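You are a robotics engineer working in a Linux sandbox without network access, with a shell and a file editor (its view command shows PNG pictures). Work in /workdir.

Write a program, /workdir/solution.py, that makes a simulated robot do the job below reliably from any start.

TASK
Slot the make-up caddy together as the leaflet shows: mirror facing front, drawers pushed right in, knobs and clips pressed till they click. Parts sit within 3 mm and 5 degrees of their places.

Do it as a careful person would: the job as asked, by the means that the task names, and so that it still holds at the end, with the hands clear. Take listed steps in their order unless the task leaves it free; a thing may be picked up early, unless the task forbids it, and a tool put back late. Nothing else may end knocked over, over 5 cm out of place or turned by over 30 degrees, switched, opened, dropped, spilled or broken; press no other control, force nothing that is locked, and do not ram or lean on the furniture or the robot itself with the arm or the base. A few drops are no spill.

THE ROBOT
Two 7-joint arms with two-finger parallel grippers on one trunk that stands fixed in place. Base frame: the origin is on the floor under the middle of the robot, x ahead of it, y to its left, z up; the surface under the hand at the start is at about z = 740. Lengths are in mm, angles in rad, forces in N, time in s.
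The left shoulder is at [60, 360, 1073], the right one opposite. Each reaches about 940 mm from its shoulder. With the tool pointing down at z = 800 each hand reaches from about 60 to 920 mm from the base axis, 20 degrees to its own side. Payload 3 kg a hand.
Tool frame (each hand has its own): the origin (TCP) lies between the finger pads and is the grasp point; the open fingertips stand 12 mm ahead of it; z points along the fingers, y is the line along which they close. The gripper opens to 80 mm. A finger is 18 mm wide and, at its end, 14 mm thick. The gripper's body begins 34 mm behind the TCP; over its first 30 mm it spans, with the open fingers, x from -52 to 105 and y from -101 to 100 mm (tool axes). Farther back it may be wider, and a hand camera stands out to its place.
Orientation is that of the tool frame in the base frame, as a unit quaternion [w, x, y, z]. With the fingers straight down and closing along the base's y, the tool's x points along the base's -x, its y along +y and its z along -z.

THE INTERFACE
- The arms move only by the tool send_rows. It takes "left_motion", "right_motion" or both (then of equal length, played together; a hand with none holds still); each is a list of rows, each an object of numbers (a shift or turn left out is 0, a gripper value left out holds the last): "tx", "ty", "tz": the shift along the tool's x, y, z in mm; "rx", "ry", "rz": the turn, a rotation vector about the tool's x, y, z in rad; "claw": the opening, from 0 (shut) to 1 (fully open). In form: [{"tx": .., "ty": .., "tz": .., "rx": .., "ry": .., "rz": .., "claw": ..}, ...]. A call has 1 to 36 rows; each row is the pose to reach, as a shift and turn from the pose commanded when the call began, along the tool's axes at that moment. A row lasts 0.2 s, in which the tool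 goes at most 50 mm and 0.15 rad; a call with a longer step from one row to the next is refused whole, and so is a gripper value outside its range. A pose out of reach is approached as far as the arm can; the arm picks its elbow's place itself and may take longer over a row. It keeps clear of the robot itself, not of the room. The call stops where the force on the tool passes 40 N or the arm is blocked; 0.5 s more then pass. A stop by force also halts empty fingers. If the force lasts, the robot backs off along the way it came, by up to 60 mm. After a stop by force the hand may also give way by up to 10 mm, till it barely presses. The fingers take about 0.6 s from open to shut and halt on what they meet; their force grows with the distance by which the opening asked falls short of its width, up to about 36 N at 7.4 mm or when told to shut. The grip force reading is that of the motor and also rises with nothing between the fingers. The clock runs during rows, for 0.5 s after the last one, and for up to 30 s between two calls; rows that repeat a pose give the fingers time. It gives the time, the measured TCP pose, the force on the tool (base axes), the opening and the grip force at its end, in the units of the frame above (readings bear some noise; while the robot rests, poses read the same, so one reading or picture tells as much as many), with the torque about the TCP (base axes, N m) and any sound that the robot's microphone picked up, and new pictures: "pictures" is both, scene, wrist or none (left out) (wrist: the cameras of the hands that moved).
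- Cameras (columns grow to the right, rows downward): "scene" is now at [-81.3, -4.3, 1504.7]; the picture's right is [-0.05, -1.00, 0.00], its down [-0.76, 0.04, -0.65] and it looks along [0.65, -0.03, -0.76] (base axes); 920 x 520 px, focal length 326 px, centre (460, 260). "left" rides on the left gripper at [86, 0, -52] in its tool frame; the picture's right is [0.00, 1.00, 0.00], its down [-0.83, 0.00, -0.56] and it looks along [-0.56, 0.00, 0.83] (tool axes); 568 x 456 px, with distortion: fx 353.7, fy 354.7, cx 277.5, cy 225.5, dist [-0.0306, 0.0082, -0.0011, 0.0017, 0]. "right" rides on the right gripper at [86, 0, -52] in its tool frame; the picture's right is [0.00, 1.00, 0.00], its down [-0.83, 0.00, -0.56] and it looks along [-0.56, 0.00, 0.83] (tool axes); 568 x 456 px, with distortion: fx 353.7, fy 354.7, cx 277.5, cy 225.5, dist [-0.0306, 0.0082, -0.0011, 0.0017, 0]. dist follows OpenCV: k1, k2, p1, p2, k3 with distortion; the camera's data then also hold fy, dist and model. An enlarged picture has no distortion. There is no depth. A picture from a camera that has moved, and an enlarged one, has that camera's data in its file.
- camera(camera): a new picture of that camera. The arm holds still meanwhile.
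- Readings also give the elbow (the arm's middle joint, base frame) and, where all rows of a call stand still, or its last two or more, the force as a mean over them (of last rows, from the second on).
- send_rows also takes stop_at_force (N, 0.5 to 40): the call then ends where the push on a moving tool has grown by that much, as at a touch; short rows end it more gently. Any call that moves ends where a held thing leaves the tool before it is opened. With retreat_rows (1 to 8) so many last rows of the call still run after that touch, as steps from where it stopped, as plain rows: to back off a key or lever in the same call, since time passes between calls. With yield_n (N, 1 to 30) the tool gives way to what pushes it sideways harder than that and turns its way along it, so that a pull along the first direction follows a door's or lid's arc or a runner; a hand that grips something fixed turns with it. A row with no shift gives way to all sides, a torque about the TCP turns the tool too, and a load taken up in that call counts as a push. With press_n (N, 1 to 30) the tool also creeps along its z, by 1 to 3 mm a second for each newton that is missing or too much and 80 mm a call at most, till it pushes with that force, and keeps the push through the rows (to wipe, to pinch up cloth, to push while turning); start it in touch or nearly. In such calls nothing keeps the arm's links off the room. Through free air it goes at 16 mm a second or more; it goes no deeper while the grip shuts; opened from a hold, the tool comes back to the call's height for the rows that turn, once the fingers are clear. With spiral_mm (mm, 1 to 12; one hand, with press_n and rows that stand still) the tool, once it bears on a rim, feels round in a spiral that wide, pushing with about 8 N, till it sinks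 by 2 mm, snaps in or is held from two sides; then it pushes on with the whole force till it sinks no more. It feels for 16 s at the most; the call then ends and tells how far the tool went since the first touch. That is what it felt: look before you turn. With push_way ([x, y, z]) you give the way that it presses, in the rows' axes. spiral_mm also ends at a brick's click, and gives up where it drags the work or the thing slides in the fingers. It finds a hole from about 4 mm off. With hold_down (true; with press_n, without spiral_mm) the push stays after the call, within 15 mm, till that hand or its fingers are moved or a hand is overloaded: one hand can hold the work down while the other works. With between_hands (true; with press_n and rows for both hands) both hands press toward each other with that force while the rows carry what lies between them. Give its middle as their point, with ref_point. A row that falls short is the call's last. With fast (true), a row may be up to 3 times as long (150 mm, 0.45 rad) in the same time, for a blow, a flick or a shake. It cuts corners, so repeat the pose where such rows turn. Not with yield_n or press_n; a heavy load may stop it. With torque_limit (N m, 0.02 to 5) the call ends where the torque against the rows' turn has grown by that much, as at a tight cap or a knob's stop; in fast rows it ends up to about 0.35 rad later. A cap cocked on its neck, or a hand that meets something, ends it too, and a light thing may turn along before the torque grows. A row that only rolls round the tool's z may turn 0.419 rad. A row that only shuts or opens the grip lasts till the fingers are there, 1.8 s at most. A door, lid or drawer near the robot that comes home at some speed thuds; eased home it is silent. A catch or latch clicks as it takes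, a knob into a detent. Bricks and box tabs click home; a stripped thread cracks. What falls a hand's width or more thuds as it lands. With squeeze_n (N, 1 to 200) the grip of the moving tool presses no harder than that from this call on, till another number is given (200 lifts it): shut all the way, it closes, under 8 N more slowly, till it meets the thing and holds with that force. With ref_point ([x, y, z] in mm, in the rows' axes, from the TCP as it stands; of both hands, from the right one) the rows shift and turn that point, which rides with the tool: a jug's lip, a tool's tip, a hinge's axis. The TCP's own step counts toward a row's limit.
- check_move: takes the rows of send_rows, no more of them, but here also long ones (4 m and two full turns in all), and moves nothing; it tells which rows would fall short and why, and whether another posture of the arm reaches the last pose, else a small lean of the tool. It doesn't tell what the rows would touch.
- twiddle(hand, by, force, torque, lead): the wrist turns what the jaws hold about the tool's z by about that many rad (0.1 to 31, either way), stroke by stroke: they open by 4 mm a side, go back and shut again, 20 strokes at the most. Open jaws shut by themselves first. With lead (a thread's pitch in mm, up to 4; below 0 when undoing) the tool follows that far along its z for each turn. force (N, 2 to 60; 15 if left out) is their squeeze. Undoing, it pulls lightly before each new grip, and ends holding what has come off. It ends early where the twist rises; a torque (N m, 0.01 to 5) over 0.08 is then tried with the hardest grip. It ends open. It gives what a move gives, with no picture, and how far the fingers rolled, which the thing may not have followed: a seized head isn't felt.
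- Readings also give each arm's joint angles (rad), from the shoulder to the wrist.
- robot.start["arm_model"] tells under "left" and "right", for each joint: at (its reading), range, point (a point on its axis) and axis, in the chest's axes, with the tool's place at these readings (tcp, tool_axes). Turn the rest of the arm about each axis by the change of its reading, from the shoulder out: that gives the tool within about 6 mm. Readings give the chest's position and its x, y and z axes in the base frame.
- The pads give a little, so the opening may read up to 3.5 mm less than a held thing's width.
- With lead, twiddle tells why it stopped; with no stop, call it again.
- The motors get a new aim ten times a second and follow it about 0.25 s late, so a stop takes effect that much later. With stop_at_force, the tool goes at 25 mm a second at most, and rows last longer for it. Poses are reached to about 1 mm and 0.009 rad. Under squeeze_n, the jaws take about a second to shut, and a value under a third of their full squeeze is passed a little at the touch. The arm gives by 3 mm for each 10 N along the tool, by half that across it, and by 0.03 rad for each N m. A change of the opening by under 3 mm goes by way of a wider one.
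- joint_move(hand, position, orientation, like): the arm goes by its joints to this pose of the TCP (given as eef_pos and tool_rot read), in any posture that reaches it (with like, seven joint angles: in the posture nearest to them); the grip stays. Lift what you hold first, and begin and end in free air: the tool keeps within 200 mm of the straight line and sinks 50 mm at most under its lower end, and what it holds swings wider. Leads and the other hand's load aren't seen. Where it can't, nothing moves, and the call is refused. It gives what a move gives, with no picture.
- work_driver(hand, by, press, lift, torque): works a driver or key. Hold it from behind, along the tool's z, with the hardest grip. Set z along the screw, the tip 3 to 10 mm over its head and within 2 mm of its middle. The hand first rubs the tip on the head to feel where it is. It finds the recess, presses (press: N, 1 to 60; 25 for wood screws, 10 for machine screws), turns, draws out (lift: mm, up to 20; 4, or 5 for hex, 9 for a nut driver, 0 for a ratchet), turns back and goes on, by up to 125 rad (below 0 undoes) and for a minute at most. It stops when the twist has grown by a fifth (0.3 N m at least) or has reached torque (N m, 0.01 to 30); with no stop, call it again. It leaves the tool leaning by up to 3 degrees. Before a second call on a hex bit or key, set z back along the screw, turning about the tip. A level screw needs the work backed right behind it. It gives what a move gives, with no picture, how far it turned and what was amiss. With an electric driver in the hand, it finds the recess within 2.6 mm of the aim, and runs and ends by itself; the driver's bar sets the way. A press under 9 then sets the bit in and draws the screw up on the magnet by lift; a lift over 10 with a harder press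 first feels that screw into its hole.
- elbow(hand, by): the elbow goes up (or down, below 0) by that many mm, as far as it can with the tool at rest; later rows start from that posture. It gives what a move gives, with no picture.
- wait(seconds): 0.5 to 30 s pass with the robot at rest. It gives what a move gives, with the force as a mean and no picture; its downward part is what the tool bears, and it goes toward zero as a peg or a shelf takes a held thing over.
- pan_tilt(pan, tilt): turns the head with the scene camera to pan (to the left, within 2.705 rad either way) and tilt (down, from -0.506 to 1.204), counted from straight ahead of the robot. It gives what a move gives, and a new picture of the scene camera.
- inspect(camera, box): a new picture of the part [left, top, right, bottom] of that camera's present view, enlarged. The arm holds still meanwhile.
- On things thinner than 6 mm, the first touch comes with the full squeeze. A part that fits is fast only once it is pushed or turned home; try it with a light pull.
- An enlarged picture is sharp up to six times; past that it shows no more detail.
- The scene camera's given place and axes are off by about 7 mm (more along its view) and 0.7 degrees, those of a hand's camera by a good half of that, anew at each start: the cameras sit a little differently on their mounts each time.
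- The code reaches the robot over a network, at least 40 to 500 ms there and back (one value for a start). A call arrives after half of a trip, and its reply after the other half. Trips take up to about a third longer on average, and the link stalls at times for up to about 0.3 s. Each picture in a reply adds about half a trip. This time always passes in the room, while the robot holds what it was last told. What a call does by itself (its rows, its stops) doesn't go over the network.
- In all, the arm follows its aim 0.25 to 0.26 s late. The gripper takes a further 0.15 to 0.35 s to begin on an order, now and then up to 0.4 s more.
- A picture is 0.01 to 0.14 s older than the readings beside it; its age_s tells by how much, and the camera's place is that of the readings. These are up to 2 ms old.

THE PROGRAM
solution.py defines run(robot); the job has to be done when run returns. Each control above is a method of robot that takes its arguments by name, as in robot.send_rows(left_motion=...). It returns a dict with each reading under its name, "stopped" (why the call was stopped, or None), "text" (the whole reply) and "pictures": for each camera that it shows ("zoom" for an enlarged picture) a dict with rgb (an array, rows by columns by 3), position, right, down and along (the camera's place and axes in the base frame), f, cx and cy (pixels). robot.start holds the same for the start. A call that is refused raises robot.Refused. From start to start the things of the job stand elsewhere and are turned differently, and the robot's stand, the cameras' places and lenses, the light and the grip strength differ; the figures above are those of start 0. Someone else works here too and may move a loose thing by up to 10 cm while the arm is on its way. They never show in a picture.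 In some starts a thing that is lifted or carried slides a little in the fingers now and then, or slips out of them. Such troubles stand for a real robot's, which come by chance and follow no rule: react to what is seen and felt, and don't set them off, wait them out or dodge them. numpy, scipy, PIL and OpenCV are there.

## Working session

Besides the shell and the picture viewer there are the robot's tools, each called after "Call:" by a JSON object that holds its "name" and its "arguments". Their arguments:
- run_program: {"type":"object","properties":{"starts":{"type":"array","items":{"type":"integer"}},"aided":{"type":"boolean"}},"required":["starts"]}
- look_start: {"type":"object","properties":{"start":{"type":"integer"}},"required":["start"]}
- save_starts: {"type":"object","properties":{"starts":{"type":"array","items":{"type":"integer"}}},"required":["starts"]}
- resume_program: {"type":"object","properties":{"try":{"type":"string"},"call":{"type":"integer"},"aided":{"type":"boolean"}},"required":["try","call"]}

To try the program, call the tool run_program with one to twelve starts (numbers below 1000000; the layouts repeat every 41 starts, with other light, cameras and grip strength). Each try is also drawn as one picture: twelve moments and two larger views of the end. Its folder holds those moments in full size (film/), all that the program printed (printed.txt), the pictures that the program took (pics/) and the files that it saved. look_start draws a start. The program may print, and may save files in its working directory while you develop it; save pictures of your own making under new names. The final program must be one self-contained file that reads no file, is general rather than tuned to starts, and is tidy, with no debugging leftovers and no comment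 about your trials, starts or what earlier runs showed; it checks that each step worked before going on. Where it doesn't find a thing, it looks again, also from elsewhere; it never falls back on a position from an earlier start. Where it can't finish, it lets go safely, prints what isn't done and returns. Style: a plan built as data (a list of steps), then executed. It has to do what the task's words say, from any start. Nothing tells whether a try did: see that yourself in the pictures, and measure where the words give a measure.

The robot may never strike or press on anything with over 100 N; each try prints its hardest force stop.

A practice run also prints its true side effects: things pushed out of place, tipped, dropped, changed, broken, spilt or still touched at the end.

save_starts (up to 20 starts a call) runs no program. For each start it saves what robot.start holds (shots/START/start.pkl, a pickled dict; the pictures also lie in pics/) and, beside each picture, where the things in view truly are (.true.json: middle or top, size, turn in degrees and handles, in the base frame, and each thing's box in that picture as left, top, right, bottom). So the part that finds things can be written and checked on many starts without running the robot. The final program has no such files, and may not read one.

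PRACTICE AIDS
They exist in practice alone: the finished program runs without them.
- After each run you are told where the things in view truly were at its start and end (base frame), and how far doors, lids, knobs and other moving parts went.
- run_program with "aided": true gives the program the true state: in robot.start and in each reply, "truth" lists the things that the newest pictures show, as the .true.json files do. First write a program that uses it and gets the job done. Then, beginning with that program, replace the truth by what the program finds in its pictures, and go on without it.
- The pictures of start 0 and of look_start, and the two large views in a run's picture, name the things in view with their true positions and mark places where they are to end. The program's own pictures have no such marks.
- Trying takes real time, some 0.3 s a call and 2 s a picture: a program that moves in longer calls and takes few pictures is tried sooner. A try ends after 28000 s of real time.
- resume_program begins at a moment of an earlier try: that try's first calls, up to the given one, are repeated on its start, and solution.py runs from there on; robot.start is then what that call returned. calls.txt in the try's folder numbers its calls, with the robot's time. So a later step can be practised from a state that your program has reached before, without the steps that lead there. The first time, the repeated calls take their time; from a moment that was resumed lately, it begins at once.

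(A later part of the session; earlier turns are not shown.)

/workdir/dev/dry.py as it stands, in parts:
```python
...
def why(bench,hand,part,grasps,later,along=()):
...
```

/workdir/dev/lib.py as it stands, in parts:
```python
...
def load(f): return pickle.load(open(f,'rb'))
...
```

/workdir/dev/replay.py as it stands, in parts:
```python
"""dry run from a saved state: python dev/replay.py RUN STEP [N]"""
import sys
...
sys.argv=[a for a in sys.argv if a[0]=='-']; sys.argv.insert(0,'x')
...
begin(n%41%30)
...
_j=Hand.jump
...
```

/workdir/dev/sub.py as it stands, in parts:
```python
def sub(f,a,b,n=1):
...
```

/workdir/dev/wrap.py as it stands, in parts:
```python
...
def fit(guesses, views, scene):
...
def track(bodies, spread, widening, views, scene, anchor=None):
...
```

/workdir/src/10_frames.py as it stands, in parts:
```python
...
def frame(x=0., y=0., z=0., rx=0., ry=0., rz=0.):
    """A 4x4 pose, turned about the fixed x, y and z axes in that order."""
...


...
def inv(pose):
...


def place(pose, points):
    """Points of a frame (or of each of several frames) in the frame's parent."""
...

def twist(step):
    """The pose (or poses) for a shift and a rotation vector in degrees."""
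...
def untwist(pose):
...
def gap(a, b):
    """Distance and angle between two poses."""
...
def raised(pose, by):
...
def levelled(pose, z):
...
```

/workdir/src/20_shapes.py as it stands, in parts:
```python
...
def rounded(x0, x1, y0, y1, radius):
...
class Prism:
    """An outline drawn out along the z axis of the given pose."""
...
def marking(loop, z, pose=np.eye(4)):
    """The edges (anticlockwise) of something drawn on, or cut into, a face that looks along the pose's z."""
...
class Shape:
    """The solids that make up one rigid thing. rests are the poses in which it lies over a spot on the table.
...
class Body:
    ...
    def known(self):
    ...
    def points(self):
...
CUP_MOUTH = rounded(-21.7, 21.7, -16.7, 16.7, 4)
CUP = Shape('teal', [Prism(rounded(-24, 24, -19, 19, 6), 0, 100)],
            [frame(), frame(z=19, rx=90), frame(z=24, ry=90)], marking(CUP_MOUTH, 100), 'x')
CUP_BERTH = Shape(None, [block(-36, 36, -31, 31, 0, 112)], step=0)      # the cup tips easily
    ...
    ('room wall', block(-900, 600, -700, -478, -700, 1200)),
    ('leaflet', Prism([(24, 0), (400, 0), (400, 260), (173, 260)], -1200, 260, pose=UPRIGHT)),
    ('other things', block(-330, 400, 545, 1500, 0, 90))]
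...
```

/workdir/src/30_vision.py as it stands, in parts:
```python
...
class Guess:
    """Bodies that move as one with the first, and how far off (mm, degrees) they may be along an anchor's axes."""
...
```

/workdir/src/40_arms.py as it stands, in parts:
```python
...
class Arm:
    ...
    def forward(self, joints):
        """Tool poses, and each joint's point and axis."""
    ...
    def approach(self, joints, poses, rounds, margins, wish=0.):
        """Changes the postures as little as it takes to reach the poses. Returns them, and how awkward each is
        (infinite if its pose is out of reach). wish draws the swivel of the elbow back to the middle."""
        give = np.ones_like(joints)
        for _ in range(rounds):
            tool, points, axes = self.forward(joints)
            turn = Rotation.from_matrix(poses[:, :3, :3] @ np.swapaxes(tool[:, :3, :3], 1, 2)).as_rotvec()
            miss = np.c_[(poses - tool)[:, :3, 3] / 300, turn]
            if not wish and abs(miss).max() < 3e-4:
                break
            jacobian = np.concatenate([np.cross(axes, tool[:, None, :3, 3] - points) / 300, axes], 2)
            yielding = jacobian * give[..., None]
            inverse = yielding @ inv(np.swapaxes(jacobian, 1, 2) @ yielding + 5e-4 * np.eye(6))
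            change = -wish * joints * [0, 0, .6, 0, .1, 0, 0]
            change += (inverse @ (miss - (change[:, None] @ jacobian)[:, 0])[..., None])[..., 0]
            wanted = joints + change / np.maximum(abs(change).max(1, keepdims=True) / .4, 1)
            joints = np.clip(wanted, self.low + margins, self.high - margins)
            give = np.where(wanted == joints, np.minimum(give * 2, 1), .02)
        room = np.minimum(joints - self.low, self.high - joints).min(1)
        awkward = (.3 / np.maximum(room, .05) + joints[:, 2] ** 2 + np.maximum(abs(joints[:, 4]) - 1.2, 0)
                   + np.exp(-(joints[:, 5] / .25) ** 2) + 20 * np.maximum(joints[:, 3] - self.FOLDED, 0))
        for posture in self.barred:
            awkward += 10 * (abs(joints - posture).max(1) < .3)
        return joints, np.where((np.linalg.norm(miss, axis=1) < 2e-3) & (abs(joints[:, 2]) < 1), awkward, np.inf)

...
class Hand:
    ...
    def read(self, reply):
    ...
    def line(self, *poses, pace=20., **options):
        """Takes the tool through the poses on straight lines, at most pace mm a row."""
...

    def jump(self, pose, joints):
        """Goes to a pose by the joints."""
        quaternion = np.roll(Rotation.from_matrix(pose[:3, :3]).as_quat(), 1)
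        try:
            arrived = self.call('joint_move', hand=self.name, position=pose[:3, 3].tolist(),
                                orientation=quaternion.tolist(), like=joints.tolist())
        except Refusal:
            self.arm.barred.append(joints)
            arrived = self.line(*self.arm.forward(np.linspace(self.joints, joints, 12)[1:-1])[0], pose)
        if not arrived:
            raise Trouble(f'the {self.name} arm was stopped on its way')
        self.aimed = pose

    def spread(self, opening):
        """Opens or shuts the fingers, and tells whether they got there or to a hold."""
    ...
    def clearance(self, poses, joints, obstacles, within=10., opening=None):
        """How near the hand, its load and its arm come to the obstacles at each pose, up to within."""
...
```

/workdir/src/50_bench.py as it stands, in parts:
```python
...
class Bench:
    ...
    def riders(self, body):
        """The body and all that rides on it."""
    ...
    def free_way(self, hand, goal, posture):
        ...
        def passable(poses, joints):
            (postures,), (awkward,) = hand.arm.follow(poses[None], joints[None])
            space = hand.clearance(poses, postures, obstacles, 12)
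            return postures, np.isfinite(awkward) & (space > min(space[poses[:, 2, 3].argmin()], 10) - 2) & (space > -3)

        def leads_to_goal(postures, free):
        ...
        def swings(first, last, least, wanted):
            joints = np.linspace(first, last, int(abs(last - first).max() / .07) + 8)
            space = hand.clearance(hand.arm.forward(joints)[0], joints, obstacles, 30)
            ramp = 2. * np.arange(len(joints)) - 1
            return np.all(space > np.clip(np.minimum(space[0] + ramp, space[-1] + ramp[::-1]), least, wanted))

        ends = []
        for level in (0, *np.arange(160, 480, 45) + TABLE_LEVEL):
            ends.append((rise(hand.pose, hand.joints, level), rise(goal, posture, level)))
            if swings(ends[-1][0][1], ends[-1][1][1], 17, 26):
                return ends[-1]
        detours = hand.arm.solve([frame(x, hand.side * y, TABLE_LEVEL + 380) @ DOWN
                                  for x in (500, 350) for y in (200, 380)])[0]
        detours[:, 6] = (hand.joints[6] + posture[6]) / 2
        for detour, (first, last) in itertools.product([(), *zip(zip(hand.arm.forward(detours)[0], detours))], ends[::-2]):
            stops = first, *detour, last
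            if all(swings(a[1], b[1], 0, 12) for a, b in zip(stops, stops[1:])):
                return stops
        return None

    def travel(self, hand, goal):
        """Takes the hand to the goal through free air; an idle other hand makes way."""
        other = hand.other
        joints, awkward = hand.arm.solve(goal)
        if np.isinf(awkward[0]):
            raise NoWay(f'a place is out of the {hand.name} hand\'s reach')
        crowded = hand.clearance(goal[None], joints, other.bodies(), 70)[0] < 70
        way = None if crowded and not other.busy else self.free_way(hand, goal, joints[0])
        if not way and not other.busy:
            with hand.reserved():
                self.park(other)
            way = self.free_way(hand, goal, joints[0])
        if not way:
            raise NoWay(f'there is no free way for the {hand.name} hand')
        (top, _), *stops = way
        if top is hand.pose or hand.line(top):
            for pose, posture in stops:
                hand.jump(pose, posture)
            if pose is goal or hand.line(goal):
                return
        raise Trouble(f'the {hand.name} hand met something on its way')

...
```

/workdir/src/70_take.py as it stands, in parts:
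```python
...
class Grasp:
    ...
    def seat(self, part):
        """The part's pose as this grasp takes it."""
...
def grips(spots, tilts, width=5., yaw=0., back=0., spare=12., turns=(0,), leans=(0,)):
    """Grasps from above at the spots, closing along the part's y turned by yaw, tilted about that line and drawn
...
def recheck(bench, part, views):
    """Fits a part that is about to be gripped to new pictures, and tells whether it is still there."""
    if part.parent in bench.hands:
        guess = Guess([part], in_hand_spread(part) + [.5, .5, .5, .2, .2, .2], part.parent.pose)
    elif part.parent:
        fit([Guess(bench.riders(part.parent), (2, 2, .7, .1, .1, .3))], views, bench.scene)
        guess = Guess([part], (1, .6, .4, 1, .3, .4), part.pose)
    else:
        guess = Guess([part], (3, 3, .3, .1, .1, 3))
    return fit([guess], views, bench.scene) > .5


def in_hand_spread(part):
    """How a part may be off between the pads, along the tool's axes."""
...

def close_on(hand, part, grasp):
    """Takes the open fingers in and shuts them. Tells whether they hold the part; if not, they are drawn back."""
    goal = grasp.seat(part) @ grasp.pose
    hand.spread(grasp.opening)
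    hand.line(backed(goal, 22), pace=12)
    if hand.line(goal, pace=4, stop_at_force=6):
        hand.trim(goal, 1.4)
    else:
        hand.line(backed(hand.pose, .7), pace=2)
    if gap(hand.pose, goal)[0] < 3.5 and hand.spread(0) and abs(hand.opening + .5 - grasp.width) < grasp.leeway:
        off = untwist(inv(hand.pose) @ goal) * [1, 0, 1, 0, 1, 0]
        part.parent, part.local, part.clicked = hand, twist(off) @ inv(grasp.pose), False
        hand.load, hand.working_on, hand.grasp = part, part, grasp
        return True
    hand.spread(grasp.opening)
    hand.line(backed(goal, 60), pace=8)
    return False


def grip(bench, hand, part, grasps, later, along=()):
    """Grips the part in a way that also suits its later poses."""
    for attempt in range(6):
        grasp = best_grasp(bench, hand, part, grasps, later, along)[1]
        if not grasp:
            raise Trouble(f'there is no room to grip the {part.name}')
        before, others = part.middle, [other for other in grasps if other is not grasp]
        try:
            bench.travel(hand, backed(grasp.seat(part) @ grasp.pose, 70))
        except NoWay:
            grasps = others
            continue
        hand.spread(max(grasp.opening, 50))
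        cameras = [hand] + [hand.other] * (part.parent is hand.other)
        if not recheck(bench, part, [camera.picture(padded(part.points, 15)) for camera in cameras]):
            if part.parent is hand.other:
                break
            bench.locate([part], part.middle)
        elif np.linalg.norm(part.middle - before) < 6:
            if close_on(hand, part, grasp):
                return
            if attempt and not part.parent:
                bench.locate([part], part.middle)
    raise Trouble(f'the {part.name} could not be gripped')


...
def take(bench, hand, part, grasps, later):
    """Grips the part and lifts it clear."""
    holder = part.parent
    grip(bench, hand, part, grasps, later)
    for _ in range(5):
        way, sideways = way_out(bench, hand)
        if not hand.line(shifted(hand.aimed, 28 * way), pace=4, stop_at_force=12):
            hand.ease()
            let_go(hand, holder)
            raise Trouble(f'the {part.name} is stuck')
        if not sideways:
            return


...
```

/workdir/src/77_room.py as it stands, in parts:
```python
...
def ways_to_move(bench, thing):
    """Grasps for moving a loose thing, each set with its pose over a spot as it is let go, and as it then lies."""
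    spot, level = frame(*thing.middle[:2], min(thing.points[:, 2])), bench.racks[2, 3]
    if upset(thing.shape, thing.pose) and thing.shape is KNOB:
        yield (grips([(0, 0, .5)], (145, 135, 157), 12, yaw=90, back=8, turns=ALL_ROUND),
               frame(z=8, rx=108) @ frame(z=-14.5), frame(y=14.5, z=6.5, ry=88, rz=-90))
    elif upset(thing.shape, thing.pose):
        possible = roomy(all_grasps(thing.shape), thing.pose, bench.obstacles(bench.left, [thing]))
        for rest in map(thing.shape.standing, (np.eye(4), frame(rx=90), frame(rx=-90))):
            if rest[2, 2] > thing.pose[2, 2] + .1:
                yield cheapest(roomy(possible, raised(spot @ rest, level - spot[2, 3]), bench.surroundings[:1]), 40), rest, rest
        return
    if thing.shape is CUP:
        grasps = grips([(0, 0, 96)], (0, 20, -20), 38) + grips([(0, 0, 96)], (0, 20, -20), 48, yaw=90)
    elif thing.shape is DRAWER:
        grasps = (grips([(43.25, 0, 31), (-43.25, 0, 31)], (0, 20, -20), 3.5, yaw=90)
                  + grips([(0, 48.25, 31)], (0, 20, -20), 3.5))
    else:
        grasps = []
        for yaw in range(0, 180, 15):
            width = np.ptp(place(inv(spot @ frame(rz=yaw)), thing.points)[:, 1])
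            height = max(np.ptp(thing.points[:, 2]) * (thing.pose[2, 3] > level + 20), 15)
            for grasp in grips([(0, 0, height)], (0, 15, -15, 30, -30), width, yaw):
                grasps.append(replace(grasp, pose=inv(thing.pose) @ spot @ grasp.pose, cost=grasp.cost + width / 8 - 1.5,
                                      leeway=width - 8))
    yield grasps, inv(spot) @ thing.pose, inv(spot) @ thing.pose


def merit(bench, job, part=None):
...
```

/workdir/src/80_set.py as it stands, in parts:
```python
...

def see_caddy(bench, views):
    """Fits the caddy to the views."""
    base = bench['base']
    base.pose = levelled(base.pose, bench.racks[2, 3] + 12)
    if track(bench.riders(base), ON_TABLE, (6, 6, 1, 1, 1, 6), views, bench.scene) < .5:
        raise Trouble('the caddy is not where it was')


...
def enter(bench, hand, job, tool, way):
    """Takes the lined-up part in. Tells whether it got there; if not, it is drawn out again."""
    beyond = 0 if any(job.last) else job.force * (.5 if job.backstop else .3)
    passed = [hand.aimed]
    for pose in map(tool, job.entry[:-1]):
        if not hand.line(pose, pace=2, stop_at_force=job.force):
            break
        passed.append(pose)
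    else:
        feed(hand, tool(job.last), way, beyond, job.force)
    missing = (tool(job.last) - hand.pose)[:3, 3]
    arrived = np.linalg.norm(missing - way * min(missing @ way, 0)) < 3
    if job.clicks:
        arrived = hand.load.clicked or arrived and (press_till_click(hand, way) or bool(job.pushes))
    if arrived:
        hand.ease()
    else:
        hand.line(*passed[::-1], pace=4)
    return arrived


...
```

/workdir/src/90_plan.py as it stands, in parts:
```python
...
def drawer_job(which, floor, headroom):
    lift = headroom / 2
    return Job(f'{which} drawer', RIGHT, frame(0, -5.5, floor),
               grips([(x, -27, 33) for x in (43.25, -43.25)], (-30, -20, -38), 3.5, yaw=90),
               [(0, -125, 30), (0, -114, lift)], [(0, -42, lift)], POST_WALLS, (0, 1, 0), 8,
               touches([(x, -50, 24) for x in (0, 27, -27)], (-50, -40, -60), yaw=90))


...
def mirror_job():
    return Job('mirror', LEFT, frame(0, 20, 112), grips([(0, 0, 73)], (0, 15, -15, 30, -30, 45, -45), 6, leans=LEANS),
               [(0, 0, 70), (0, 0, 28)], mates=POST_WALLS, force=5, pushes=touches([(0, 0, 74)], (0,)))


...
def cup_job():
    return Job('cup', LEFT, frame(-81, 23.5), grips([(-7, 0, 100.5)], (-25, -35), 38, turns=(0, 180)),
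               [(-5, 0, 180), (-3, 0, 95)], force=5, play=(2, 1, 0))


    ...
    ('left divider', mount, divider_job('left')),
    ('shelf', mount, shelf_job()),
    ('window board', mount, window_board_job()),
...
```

```bash
cd /workdir && for s in 10 13 5 4; do echo "--- $s"; grep -B7 -A14 "TROUBLE the .* drawer slipped" runs/024_start$s/log.txt | grep -v "grasp \|regroup\|track base" | sed "s/ T \[[^]]*\]//; s/{'stop_at_force': \([0-9.]*\)}/<\1>/; s/  */ /g; s/send_ //" | cut -c1-170 | grep -v "^#[0-9]* [0-9.]* l " | head -14; grep -A30 "TROUBLE the .* drawer slipped" runs/024_start$s/log.txt | grep "seek" | head -2; done
```

```text
--- 10
 f138 0.3s | lower drawer [-0.34 -0.17 -0.2 -0.13 0.06 0.08] sup 0.95 n 375
#558 1132.3 r n1 [0 0 0] 0.19375 -> [ 541.6 -268. 836.8] F [ 0.2 0. -0.1] w 16.3 
#559 1134.1 r n6 [-0.1 -0.3 48.2] -> [ 540.9 -252.3 791.6] F [-0.7 -0.3 -0.7] w 16.3 
#560 1136.1 r n7 [ 0. 0. 22.] <6> -> [ 541.1 -245.1 770.9] F [0.3 0.2 0. ] w 16.3 
#561 1137.1 r n1 [0 0 0] 0.0 -> [ 541. -245.1 770.9] F [ 0.2 -0.4 0. ] w 3.5 
#562 1139.5 r n9 [ 9.5 -0. -26.3] <12> -> [ 541.4 -245. 798.9] F [ 0.2 -0.1 -1.1] w 3.5 
#563 1141.6 r n7 [ 34.1 0.2 -95.4] -> [ 541.4 -245.6 900.7] F [ 0.8 -0.2 0.5] w 0.1 heard=thud
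TROUBLE the lower drawer slipped out of the fingers
#565 1144.6 r n7 [ 0.4 0. -29.9] <8> -> [ 541.1 -255.3 929.3] F [-0.6 0.1 -0.7] w 0.1 
#567 1150.3 r joint n1 [0 0 0] -> [ 339.6 -390.6 1139.6] F [-0.3 0.2 0.2] w 0.1 
#568 1152.7 r joint n1 [0 0 0] -> [ 401.2 -98.9 1034.8] F [0.2 0.5 0.9] w 0.1 
#569 1154.3 r n5 [ 0. -0.2 71.4] -> [401.8 -99.9 963.2] F [-0.2 0. -1.2] w 0.1 
#570 1155.8 r n1 [0 0 0] 1.0 -> [401.7 -99.9 963.2] F [0.4 0.3 0.3] w 79.7 
#572 1159.8 r n14 [ -0.3 0.3 -251.4] -> [ 401.6 -100.5 1214.5] F [ 1. -0.2 -0.5] w 79.7 
  f140 1.2s seek lower drawer views 1 r 200 q 0.98 [ 485.04 -242.44  739.56   -0.13   -0.13  -93.45]
  f141 4.2s seek lower drawer views 3 r 55 q 0.91 [ 483.92 -241.6   739.99    0.02    0.05  -93.4 ]
--- 13
#558 1155.6 r n2 [ 0. -0. 0.] -> [ 456.5 -329.4 773.8] F [ 0.8 -0.1 -0.8] w 16.1 
#559 1156.7 r n2 [-0.7 0.1 0.4] -> [ 456.3 -330.1 771.9] F [ 1.1 -0.2 -0.6] w 16.1 
#560 1158.0 r n1 [0 0 0] 0.0 -> [ 456.3 -330.1 771.9] F [-0.4 -0.7 -0.2] w 3.5 
#561 1160.5 r n9 [ 14.1 0.1 -24.2] <12> -> [ 456.3 -328.7 799.4] F [ 0.8 0.3 -0.1] w 3.5 
#562 1162.6 r n6 [ 50.3 -0.4 -86. ] -> [ 456. -328.5 899. ] F [-0.3 0.4 0.1] w 3.5 
#563 1166.8 r joint n1 [0 0 0] -> [ 446.3 -225.3 900. ] F [ 0.6 0.3 -1.3] w 3.5 
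#564 1168.6 r n6 [-43. 0. 74.4] -> [ 446.6 -223.4 813.3] F [0.4 0.3 0. ] w 0.4 
TROUBLE the lower drawer slipped out of the fingers
#566 1171.8 r n8 [ -0. -0.2 -30.3] <8> -> [ 446.9 -237.6 839.5] F [0. 0.2 0. ] w 0.4 
#567 1174.3 r joint n1 [0 0 0] -> [ 339.9 -389.8 1139.9] F [-0.7 0.1 0.5] w 0.4 
#568 1176.8 r joint n1 [0 0 0] -> [ 399.5 -105.2 1035.4] F [-0.6 -1.2 -0.2] w 0.4 
#569 1178.5 r n5 [-0.2 -0. 76.9] -> [ 399.4 -105. 957.1] F [ 0.2 0.6 -0.7] w 0.4 
#570 1180.0 r n1 [0 0 0] 1.0 -> [ 399.4 -105.1 957.1] F [-0.3 0.2 -0.4] w 79.7 
#572 1182.5 r n5 [ 0.6 0.4 -76.9] -> [ 400.1 -103.9 1035.5] F [ 0.1 0.8 -0.6] w 79.7 
  f137 1.7s seek lower drawer views 1 r 200 q 0.90 [ 490.13 -219.29  739.73    0.14    0.12    0.42]
  f138 7.8s seek lower drawer views 3 r 55 q 0.92 [ 489.29 -218.59  739.69   -0.01    0.1     0.38]
--- 5
#529 1120.6 r n1 [0 0 0] 0.625 -> [ 537.3 -305. 832.6] F [ 0. -0.3 0.6] w 49.8 
 f133 0.2s | lower drawer [-0.17 -0.48 -0.38 -0.18 -0.12 0.18] sup 0.96 n 423
#531 1122.6 r n1 [0 0 0] 0.19375 -> [ 537.3 -305. 832.6] F [-0.1 -0.2 -0.2] w 15.3 
#532 1124.6 r n6 [-0.6 0.5 48.4] -> [ 561.6 -310.9 791.4] F [ 0.1 -0.4 -0.1] w 15.3 
#533 1126.8 r n7 [ 0. -0. 22.] <6> -> [ 572. -312.7 772.1] F [-0.7 -0.6 0.5] w 15.3 
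#534 1128.1 r n1 [0 0 0] 0.0 -> [ 572. -312.7 772.1] F [ 0. -0.9 0.4] w 3.7 
#535 1130.5 r n8 [ 14.1 0.1 -24.2] <12> -> [ 572. -312.9 800.6] F [1. 0. 0.4] w 0.1 
TROUBLE the lower drawer slipped out of the fingers
#537 1133.8 r n8 [ -0.1 -0.1 -30.1] <8> -> [ 556.6 -310.2 825.7] F [-0.2 0.6 -0.2] w 0.1 
#539 1141.8 r joint n1 [0 0 0] -> [ 340.3 -390.1 1140.1] F [-0.2 1.1 0.1] w 0.1 
#540 1144.2 r joint n1 [0 0 0] -> [395.5 -96.8 962.1] F [0.2 0.1 0.3] w 0.1 
#541 1145.9 r n1 [0 0 0] 1.0 -> [395.5 -97.2 962.2] F [-0.1 -0.2 -0.3] w 79.4 
#543 1148.6 r joint n1 [0 0 0] -> [ 339.7 -390.2 1140.3] F [0.6 0.1 0.2] w 79.4 
 f135 1.3s seek lower drawer views 1 r 200 q 0.97 [ 587.82 -358.9 739.97 -0.03 -0.11 -99.71]
  f135 1.3s seek lower drawer views 1 r 200 q 0.97 [ 587.82 -358.9   739.97   -0.03   -0.11  -99.71]
  f136 6.3s seek lower drawer views 3 r 55 q 0.86 [ 587.36 -358.21  740.13   -0.02   -0.04  -99.85]
--- 4
#538 1075.5 r n1 [0 0 0] 0.19375 -> [ 453.6 -439.2 838.3] F [-0.2 -0.1 0.3] w 16.1 
#539 1077.4 r n6 [-1. -0.1 48.3] -> [ 471.4 -438.1 791.1] F [-0.5 0.7 0.4] w 16.1 
#540 1079.5 r n7 [-0. -0. 22.] <6> -> [ 478.2 -437.9 772.1] F [-0.4 -1. -0.5] w 16.1 
#541 1080.6 r n1 [0 0 0] 0.0 -> [ 478.3 -437.9 772.2] F [ 0.6 -0.7 -0.4] w 3.6 
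#542 1083.1 r n9 [ -9.6 0. -26.3] <12> -> [ 477.6 -438.3 800.5] F [ 0.1 0.3 -0.6] w 3.6 
#543 1084.7 r n4 [-16.3 -0.2 -47.3] -> [ 477.2 -438.1 850.4] F [ 0.3 -0.3 -1.5] w 3.6 
#544 1088.8 r joint n1 [0 0 0] -> [ 532.5 -366.3 872.1] F [-0.6 1. -0.1] w 0.0 STOP stopped (right hand): the held thing left the tool 
TROUBLE the upper drawer slipped out of the fingers
#546 1093.4 r n8 [ 1.8 0. -30. ] <8> -> [ 525. -377.7 898.8] F [-0.1 -0.4 -0.9] w 0.0 
#548 1100.0 r joint n1 [0 0 0] -> [ 339.8 -390.3 1139.9] F [1.2 0.7 0.4] w 0.0 
#549 1102.2 r joint n1 [0 0 0] -> [ 396.4 -123.7 963.6] F [ 0.8 -0.1 -0.9] w 0.0 
#550 1103.9 r n1 [0 0 0] 1.0 -> [ 396.2 -123.9 963.6] F [ 0.5 -0.5 0.2] w 80.0 
#552 1106.6 r joint n1 [0 0 0] -> [ 339.8 -390.3 1140.4] F [-0.2 0.9 -0.5] w 80.0 
 f140 1.2s seek upper drawer views 1 r 200 q 0.97 [ 493.61 -395.29 739.2 -0.25 -0.29 -59.78]
  f140 1.2s seek upper drawer views 1 r 200 q 0.97 [ 493.61 -395.29  739.2    -0.25   -0.29  -59.78]
  f141 8.0s seek upper drawer views 3 r 55 q 0.93 [ 491.46 -393.35  739.23    0.08   -0.01  -59.79]
```

```bash
cd /workdir && cat runs/024_start5/printed.txt | cut -c1-130 | uniq -c | sed -n '7,40p'; ls runs/024_start5/state*; python - <<'E'
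import pickle,numpy as np
np.set_printoptions(precision=1,suppress=True)
for k in (2,5,6,10,20,21):
    st=pickle.load(open(f'/workdir/runs/024_start5/state{k:02d}.pkl','rb'))
    print(k,[(n,l[:3,3],p) for n,s,l,p in st['things'] if l is not None and ('clip' in n or n in('base','cup'))])
E
```

```text
      1 left pocket front: the left pocket front slipped out of the fingers.
      9 left pocket front: there is no room to grip the left pocket front.
      1 GAVE UP left pocket front
      1 right divider: 0.3 mm and 0.2 degrees from its place
      1 left divider: 0.8 mm and 0.2 degrees from its place
      1 shelf: 0.7 mm and 0.3 degrees from its place
      1 window board: 0.5 mm and 0.2 degrees from its place
      1 lower drawer: the lower drawer slipped out of the fingers.
      1 lower drawer: 1.1 mm and 0.3 degrees from its place
      1 upper drawer: 0.9 mm and 0.3 degrees from its place
      1 lower knob: 0.9 mm and 1.1 degrees from its place
      1 upper knob: 0.4 mm and 0.2 degrees from its place
      1 mirror: 0.8 mm and 0.1 degrees from its place
      1 right clip: 0.2 mm and 1.1 degrees from its place
     10 left clip: there is no room to grip the left clip.
      1 GAVE UP left clip
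      1 cup: the cup does not go in.
      1 cup: 1.8 mm and 1.2 degrees from its place
      2 look it over: the left pocket front is not held as it has to be.
      1 look it over: the right arm was stopped on its way.
      6 look it over: the left pocket front is not held as it has to be.
      1 look it over: the right arm was stopped on its way.
      1 GAVE UP look it over
      1 Not done: look it over.
runs/024_start5/state01.pkl
runs/024_start5/state02.pkl
runs/024_start5/state03.pkl
runs/024_start5/state04.pkl
runs/024_start5/state05.pkl
runs/024_start5/state06.pkl
runs/024_start5/state07.pkl
runs/024_start5/state08.pkl
runs/024_start5/state09.pkl
runs/024_start5/state10.pkl
runs/024_start5/state11.pkl
runs/024_start5/state12.pkl
runs/024_start5/state13.pkl
runs/024_start5/state14.pkl
runs/024_start5/state15.pkl
runs/024_start5/state16.pkl
runs/024_start5/state17.pkl
runs/024_start5/state18.pkl
runs/024_start5/state19.pkl
runs/024_start5/state20.pkl
runs/024_start5/state21.pkl
runs/024_start5/state22.pkl
runs/024_start5/state23.pkl
2 [('base', array([ 503.9, -124.2,  751.7]), None), ('cup', array([775.1, 262. , 740.1]), None), ('left clip', array([ 702.6, -109.3,  740.1]), None), ('right clip', array([718.7, -30.2, 740.2]), None)]
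5 [('base', array([484.7, -65.3, 751.8]), None), ('cup', array([775.1, 262. , 740.1]), None), ('left clip', array([ 702.6, -109.3,  740.1]), None), ('right clip', array([718.7, -30.2, 740.2]), None)]
6 [('base', array([484.7, -65.3, 751.8]), None), ('cup', array([775.1, 262. , 740.1]), None), ('left clip', array([ 702.6, -109.3,  740.1]), None), ('right clip', array([718.7, -30.2, 740.2]), None)]
10 [('base', array([484.6, -64.8, 751.9]), None), ('cup', array([775.1, 262. , 740.1]), None), ('left clip', array([ 702.6, -109.3,  740.1]), None), ('right clip', array([718.7, -30.2, 740.2]), None)]
20 [('base', array([486.3, -49.1, 752.2]), None), ('cup', array([449.9, 300.5, 740.1]), None), ('left clip', array([ 702.6, -109.3,  740.1]), None), ('right clip', array([718.7, -30.2, 740.2]), None)]
21 [('base', array([486.4, -49.9, 751.9]), None), ('cup', array([449.9, 300.5, 740.1]), None), ('left clip', array([718.7, -30.2, 740.2]), None), ('right clip', array([ 48.5,  20. , 151.8]), 'base')]
```

```bash
cd /workdir && python dev/replay.py 024_start5 21 -w 2>&1 | cut -c1-220 | head -40; python - <<'E'
import pickle,numpy as np
st=pickle.load(open(f'/workdir/runs/024_start5/state21.pkl','rb')); print(st['racks'][:3,3])
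E
```

```text
left clip
     aside left clip : left clip [718.7  -30.08 746.44] -> [718.7  -30.08 746.44] False 2s
      why left clip
Traceback (most recent call last):
  File "/workdir/dev/replay.py", line 17, in <module>
    R.label=label; builtins.print(label); action(B,*args)
                                          ~~~~~~^^^^^^^^^
  File "/workdir/src/80_set.py", line 270, in mount
    hand = fetch(bench, job)
  File "/workdir/src/77_room.py", line 178, in fetch
    pick_up(bench, job)
    ~~~~~~~^^^^^^^^^^^^
  File "/workdir/src/72_regrasp.py", line 142, in pick_up
    take(bench, hand, part, grasps, [part.pose])
    ~~~~^^^^^^^^^^^^^^^^^^^^^^^^^^^^^^^^^^^^^^^^
  File "/workdir/src/70_take.py", line 146, in take
    grip(bench, hand, part, grasps, later)
    ~~~~^^^^^^^^^^^^^^^^^^^^^^^^^^^^^^^^^^
  File "/workdir/src/70_take.py", line 107, in grip
    raise Trouble(f'there is no room to grip the {part.name}')
Trouble: there is no room to grip the left clip
[ 792.90458519 -124.55414759  740.12624271]
```

```bash
cd /workdir && cat > dev/t18.py <<'E'
import sys
sys.argv=['x','024_start5','21','0','-w']
exec(open('/workdir/dev/replay.py').read())
t=B['left clip']; builtins.print(untwist(inv(B.racks)@t.pose))
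for grasps,*poses in ways_to_move(B,t):
    for h in B.hands:
        m,g=_bg(B,h,t,grasps,[t.pose]); builtins.print(h.name,m)
        why(B,h,t,grasps,[t.pose])
E
python dev/t18.py | cut -c1-200; python - <<'E'
import json
t=json.load(open('/workdir/shots/5/pics/000_scene.true.json')); t=t['things'] if isinstance(t,dict) else t
for x in t:
    if 'clip' in x['name'] or 'rack' in x['name'] or 'knob' in x['name'] or 'back' in x['name']: print(x)
E
```

```text
[-74.11  94.44   0.06  -0.79   0.73 124.8 ]
left -inf
      why left clip
        [-0.13  0.03 14.8 ] z [ 0.01 -0.   -1.  ] x [-0.34 -0.94 -0.  ] t0 l0 aw 0.5@3 mirror@2:-8.3 right post wall@2:-8.1 back rack@2:-5.3 right clip@2:-4.3
        [-0.13  0.03 14.8 ] z [ 0.01 -0.   -1.  ] x [-0.57 -0.82 -0.01] t0 l0 aw 0.5@3 mirror@2:-8.3 right post wall@2:-8.1 right clip@2:-4.3 back rack@2:1.6
        [-0.13  0.03 14.8 ] z [ 0.01 -0.   -1.  ] x [-0.76 -0.64 -0.01] t0 l0 aw 0.5@3 mirror@2:-8.3 right post wall@2:-8.1 back rack@2:-5.0 right clip@2:-4.3
        [-0.13  0.03 14.8 ] z [ 0.01 -0.   -1.  ] x [0.34 0.94 0.  ] t0 l0 aw 0.5@3 mirror@2:-8.3 right post wall@2:-8.1 back rack@2:-5.3 right clip@2:-4.2
        [-0.13  0.03 14.8 ] z [ 0.01 -0.   -1.  ] x [0.57 0.82 0.01] t0 l0 aw 0.5@3 mirror@2:-8.3 right post wall@2:-8.1 right clip@2:-4.2 right divider@2:-1.6
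        [-0.13  0.03 14.8 ] z [ 0.01 -0.   -1.  ] x [0.76 0.64 0.01] t0 l0 aw 0.5@3 mirror@2:-8.3 right post wall@2:-8.1 back rack@2:-5.0 right clip@2:-4.3
right -inf
      why left clip
        [-0.13  0.03 14.8 ] z [ 0.16  0.21 -0.96] x [0.55 0.79 0.26] t0 l0 aw 1.3@0 back rack@2:-0.3 table@2:1.7
        [-0.13  0.03 14.8 ] z [ 0.16  0.21 -0.96] x [-0.55 -0.79 -0.26] t0 l0 aw 1.3@0 leaflet@2:-5.2 back rack@2:-0.3 table@2:1.7
        [-0.13  0.03 14.8 ] z [ 0.21  0.16 -0.96] x [-0.73 -0.62 -0.27] t0 l0 aw 0.7@0 back rack@2:-6.8 leaflet@2:-6.5 table@2:1.7
        [-0.13  0.03 14.8 ] z [ 0.21  0.16 -0.96] x [0.73 0.62 0.27] t0 l0 aw 0.7@0 back rack@2:-6.8 table@2:1.7
        [-0.13  0.03 14.8 ] z [ 0.25  0.11 -0.96] x [-0.87 -0.41 -0.27] t0 l0 aw 0.5@2 back rack@2:-10.3 leaflet@2:-0.6 table@2:1.7
        [-0.13  0.03 14.8 ] z [ 0.25  0.11 -0.96] x [0.87 0.41 0.27] t0 l0 aw 0.5@2 back rack@2:-10.3 table@2:1.7
{'name': 'long back board', 'centre': [793.0, -125.0, 788.0], 'size': [247.0, 5.0, 84.0], 'yaw': -90.0, 'tilt': 0, 'foot_top_z': [746.0, 830.0], 'box': [435, 188, 519, 212]}
```

```bash
cd /workdir && F() { sed "s/{'stop_at_force': \([0-9.]*\)}/<\1>/; s/  */ /g; s/send_ //" | cut -c1-210; }; grep -B9 -A6 "^#881 " runs/024_start3/log.txt | F; echo; grep -B7 -A4 "^#257 " runs/024_start9/log.txt | F; grep -c "passed 40\|40 N" runs/024*/log.txt
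```

```text
 grasp 0.4s -inf right upper knob None
 grasp 0.5s -inf right upper knob None
 grasp 0.7s -2.0 right upper knob [ 4.14 -6.88 5.06] z [-0.52 0.86 -0.01] x [-0.02 -0.02 -1. ] turn 0 lean 0
#875 2168.2 r joint n1 [0 0 0] -> [ 631.8 -379.4 826.2] F [-0.5 0.3 -0.2] T [-0.01 0.01 0.02] w 79.5 
#876 2169.6 r n1 [0 0 0] 0.625 -> [ 631.7 -379.4 826.2] F [-0.6 0.4 -0.4] T [0. 0.01 0.03] w 49.7 
 f201 0.1s | upper knob [-0.29 0.1 -0.02 0.01 -0. 0.01] sup 0.89 n 106
#878 2171.6 r n1 [0 0 0] 0.32664958920505144 -> [ 631.7 -379.4 826.2] F [0.7 0.1 0. ] T [-0.02 -0.04 -0.02] w 26.5 
#879 2173.6 r n6 [-0. 0.3 48. ] -> [ 631.7 -379.9 777.2] F [0. 0.2 0.2] T [ 0. -0.01 0.01] w 26.5 
#880 2175.8 r n7 [ 0. 0. 22.] <6> -> [ 631.5 -379.1 755.9] F [ 0.2 0. -1.2] T [0.03 0. 0. ] w 26.5 
#881 2177.1 r n1 [0 0 0] 0.0 -> [ 631.7 -379. 757.6] F [-0.4 0.5 0.1] T [ 0.02 -0.01 -0.01] w 12.4 STOP stopped in row 1 (right hand): the force on the tool passed its limit at 40 N (the readings are from after
#882 2178.3 r n1 [0 0 0] 0.32664958920505144 -> [ 631.9 -379.1 757.6] F [-0.3 0.3 0.2] T [-0.01 0.03 -0.02] w 26.4 
#883 2180.9 r n9 [ 0.1 0. -58.6] -> [ 631.8 -380.1 815.7] F [-0.3 0.1 0.5] T [ 0.01 0.02 -0.02] w 26.4 
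 grasp 0.7s -2.0 right upper knob [ 4.14 -6.88 5.06] z [-0.52 0.86 -0.01] x [-0.02 -0.02 -1. ] turn 0 lean 0
#884 2182.5 r joint n1 [0 0 0] -> [ 631.7 -379.4 826.6] F [-1.1 -0.2 -0.2] T [0.03 0.02 0.01] w 26.4 
#885 2184.3 r n1 [0 0 0] 0.625 -> [ 631.7 -379. 826.4] F [ 0.2 -0.1 0.4] T [-0.02 -0.01 0. ] w 50.5 
 f202 0.1s | upper knob [-3.19 -9.66 -0.04 0.01 -0. -0.88] sup 0.92 n 108

#250 545.8 l joint n1 [0 0 0] -> [ 340.3 390. 1139.9] F [0.9 0.2 0.1] T [-0.03 0.01 0.02] w 79.5 
#251 549.0 r joint n1 [0 0 0] -> [518.4 338.3 900.3] F [-0.2 -0.3 -0.1] T [-0.01 -0.01 -0.03] w 80.2 
#252 551.5 r n6 [-42.4 0. 73.5] -> [518.6 338.6 814.9] F [ 0.5 -0.8 -0.2] T [ 0.02 -0.01 0.02] w 80.2 
#253 552.8 r n1 [0 0 0] 0.625 -> [518.5 338.5 814.7] F [ 1. -0.1 0. ] T [-0.02 -0.04 0. ] w 49.8 
 f061 0.2s | lower knob [ 0.01 -0.08 0. 0. 0.01 0.08] sup 0.74 n 86
#255 554.3 r n1 [0 0 0] 0.4342264790324137 -> [518.5 338.5 814.7] F [ 0.8 -1. -0.2] T [ 0. -0.04 -0.01] w 35.1 
#256 555.8 r n5 [-0. 0.1 48. ] -> [529.6 359.1 772.8] F [0.1 0.1 0.1] T [ 0. 0.01 -0.02] w 35.1 
#257 557.9 r n7 [-0. -0. 22.] <6> -> [534.7 367.7 755. ] F [-0.3 -0.2 0.1] T [-0.01 0.04 0.03] w 35.1 STOP stopped in row 7 (right hand): the force on the tool passed its limit at 40 N (the readings are from af
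#258 558.8 r n2 [ 0. 0. -0.7] -> [534.9 367.5 756.3] F [ 0.2 -0.8 0. ] T [ 0.02 -0.01 -0.01] w 35.1 
#259 560.0 r n1 [0 0 0] 0.0 -> [534.9 367.5 756.5] F [-0.8 0.7 1.3] T [-0.01 0.02 -0.02] w 21.1 
#260 562.3 r n9 [ 14. -0. -24.3] <12> -> [534.6 367.7 783.8] F [0.5 0.1 0.6] T [ 0. -0.02 0. ] w 21.1 
#261 564.5 r n7 [ 58.3 -0.2 -100.7] -> [534.5 369.2 900.3] F [-0.2 0. -1.7] T [-0.01 -0.05 -0.02] w 21.1 
runs/024_start10/log.txt:0
runs/024_start11/log.txt:0
runs/024_start12/log.txt:0
runs/024_start13/log.txt:0
runs/024_start3/log.txt:1
runs/024_start4/log.txt:0
runs/024_start5/log.txt:0
runs/024_start7/log.txt:1
runs/024_start8/log.txt:0
runs/024_start9/log.txt:1
```

```bash
cd /workdir && cat > /tmp/e1.py <<'E'
exec(open('dev/sub.py').read())
S,A,Bn,T,R,M,P,Q='src/20_shapes.py','src/40_arms.py','src/50_bench.py','src/70_take.py','src/77_room.py','src/80_set.py','src/90_plan.py','src/72_regrasp.py'
sub(S,"""CUP = Shape('teal', [Prism(rounded(-24, 24, -19, 19, 6), 0, 100)],
            [frame(), frame(z=19, rx=90), frame(z=24, ry=90)], marking(CUP_MOUTH, 100), 'x')""",
"""CUP = Shape('teal', [Prism(rounded(-24, 24, -19, 19, 6), 1.5, 99.5), Prism(rounded(-21, 21, -16, 16, 3), 0, 1.5)],
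            [frame(), frame(z=19, rx=90), frame(z=24, ry=90)], marking(CUP_MOUTH, 99.5), 'x')""")
sub(S,"Prism([(24, 0), (400, 0), (400, 260), (173, 260)]","Prism([(21.5, 0), (400, 0), (400, 260), (170.5, 260)]")
sub(A,"""                   + np.exp(-(joints[:, 5] / .25) ** 2) + 20""","""                   + 3 * (1 - np.tanh((joints[:, 5] - .2) / .12)) + 20""")
sub(A,"""    def jump(self, pose, joints):
        \"\"\"Goes to a pose by the joints.\"\"\"
        quaternion""","""    def swing(self, pose, joints):
        \"\"\"Goes to a pose by the joints, in stages so short that the way is known.\"\"\"
        count = int((abs(joints - self.joints) * [1, 1, 1, 1, 1, 1, .5]).max() / .9) + 1
        stages = np.linspace(self.joints, joints, count + 1)[1:]
        for stage in zip([*self.arm.forward(stages)[0][:-1], pose], stages):
            self.jump(*stage)

    def jump(self, pose, joints):
        quaternion""")
sub(Bn,"hand.jump(pose, posture)","hand.swing(pose, posture)")
sub(Bn,"""            return postures, np.isfinite(awkward) & (space > min(space[poses[:, 2, 3].argmin()], 10) - 2) & (space > -3)
""","""            least = min(space[poses[:, 2, 3].argmin()], 10) - 2
            return postures, np.isfinite(awkward) & (space > (least if joints is hand.joints else max(least, -3)))
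""")
sub(Bn,"""            space = hand.clearance(hand.arm.forward(joints)[0], joints, obstacles, 30)
            ramp = 2. * np.arange(len(joints)) - 1
            return np.all(space > np.clip(np.minimum(space[0] + ramp, space[-1] + ramp[::-1]), least, wanted))
""","""            space = hand.clearance(hand.arm.forward(joints)[0], joints, obstacles, 40)
            ramp = 2. * np.arange(len(joints)) - 1
            needed = np.clip(np.minimum(space[0] + ramp, space[-1] + ramp[::-1]), least, wanted)
            return np.all(space > (needed if least else np.minimum(needed, space[0] + ramp)))
""")
sub(Bn,"swings(ends[-1][0][1], ends[-1][1][1], 17, 26)","swings(ends[-1][0][1], ends[-1][1][1], 17, 35)")
sub(Bn,"""        for detour, (first, last) in itertools.product([(), *zip(zip(hand.arm.forward(detours)[0], detours))], ends[::-2]):
            stops = first, *detour, last
            if all(swings(a[1], b[1], 0, 12) for a, b in zip(stops, stops[1:])):
""","""        detours = [(), *zip(zip(hand.arm.forward(detours)[0], detours))]
        for margins, detour, (first, last) in itertools.product(((17, 26), (0, 12)), detours, ends[::-2]):
            stops = first, *detour, last
            if all(swings(a[1], b[1], *margins) for a, b in zip(stops, stops[1:])):
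""")
# taking
sub(T,"""        fit([Guess(bench.riders(part.parent), (2, 2, .7, .1, .1, .3))], views, bench.scene)
""","""        holder = part.parent
        level = holder.pose[2, 3]
        fit([Guess(bench.riders(holder), (2, 2, .7, .1, .1, .3))], views, bench.scene)
        holder.pose = levelled(holder.pose, (level + holder.pose[2, 3]) / 2)
""")
sub(T,"""    if gap(hand.pose, goal)[0] < 3.5 and hand.spread(0) and abs(hand.opening + .5 - grasp.width) < grasp.leeway:
        off = untwist(inv(hand.pose) @ goal) * [1, 0, 1, 0, 1, 0]
        part.parent, part.local, part.clicked = hand, twist(off) @ inv(grasp.pose), False
        hand.load, hand.working_on, hand.grasp = part, part, grasp
        return True
""","""    shut = gap(hand.pose, goal)[0] < 3.5 and (hand.spread(0) or hand.spread(0))
    if shut and abs(hand.opening + .5 - grasp.width) < grasp.leeway:
        part.parent, part.local, part.clicked = hand, inv(hand.pose) @ grasp.seat(part), False
        hand.load, hand.working_on, hand.grasp = part, part, grasp
        square_up(hand)
        return True
""")
sub(T,"""def close_on(hand""","""def square_up(hand):
    \"\"\"Takes the load to lie flat between the pads.\"\"\"
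    off = untwist(hand.load.local @ hand.grasp.pose) * [1, 0, 1, 0, 1, 0]
    hand.load.local = twist(off) @ inv(hand.grasp.pose)


def close_on(hand""")
sub(T,"""            if close_on(hand, part, grasp):
                return
""","""            if close_on(hand, part, grasp):
                return
            grasps = [replace(grasp, cost=grasp.cost + 3), *others]
""")
# setting in
sub(M,"""    see_caddy(bench, views)
    if track([part], in_hand_spread(part),""","""    see_caddy(bench, views)
    square_up(hand)
    if track([part], in_hand_spread(part),""")
sub(M,"""        if not hand.line(pose, pace=2, stop_at_force=job.force):
            break""","""        if not any(hand.line(pose, pace=2, stop_at_force=force) for force in (job.force, 3)):
            break""")
sub(P,"""grips([(-7, 0, 100.5)], (-25, -35), 38, turns=(0, 180)),
               [(-5, 0, 180), (-3, 0, 95)], force=5""","""grips([(-7, 0, 100.5)], (-25, -35, -17), 38, turns=(0, 180)),
               [(-5, 0, 180), (-3.5, .5, 97)], [(-3.5, .5, 55), (0, 0, 20), (0, 0, 0)], force=5""")
sub(P,"grips([(0, 0, 73)], (0, 15","grips([(0, 0, 73), (0, 0, 77)], (0, 15")
sub(P,"grips([(x, -27, 33) for x in (43.25, -43.25)], (-30","grips([(x, -27, z) for z in (27, 33) for x in (43.25, -43.25)], (-30")
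sub(P,"""    ('shelf', mount""","""    ('clear round the caddy again', clear_site, True),
    ('shelf', mount""")
sub(R,"""            height = max(np.ptp(thing.points[:, 2]) * (thing.pose[2, 3] > level + 20), 15)
            for grasp in grips([(0, 0, height)], (0, 15, -15, 30, -30), width, yaw):
                grasps.append(replace(grasp, pose=inv(thing.pose) @ spot @ grasp.pose, cost=grasp.cost + width / 8 - 1.5,
                                      leeway=width - 8))
""","""            height = max(np.ptp(thing.points[:, 2]) * (thing.pose[2, 3] > level + 20), 15)
            spots = [place(frame(rz=yaw), (aside, 0, height)) for aside in (0, 3, -3)]
            for grasp in grips(spots, (0, 15, -15, 30, -30), width, yaw):
                pose = raised(grasp.pose, 5 * np.linalg.norm(grasp.pose[:2, 2]))
                grasps.append(replace(grasp, pose=inv(thing.pose) @ spot @ pose, cost=grasp.cost + width / 8 - 1.5,
                                      leeway=width - 8))
""")
E
python /tmp/e1.py; cat dev/sub.py
```

```text
def sub(f,a,b,n=1):
    s=open(f).read(); assert s.count(a)>=1,(f,a); s=s.replace(a,b) if n==0 else s.replace(a,b,n); open(f,'w').write(s)
```

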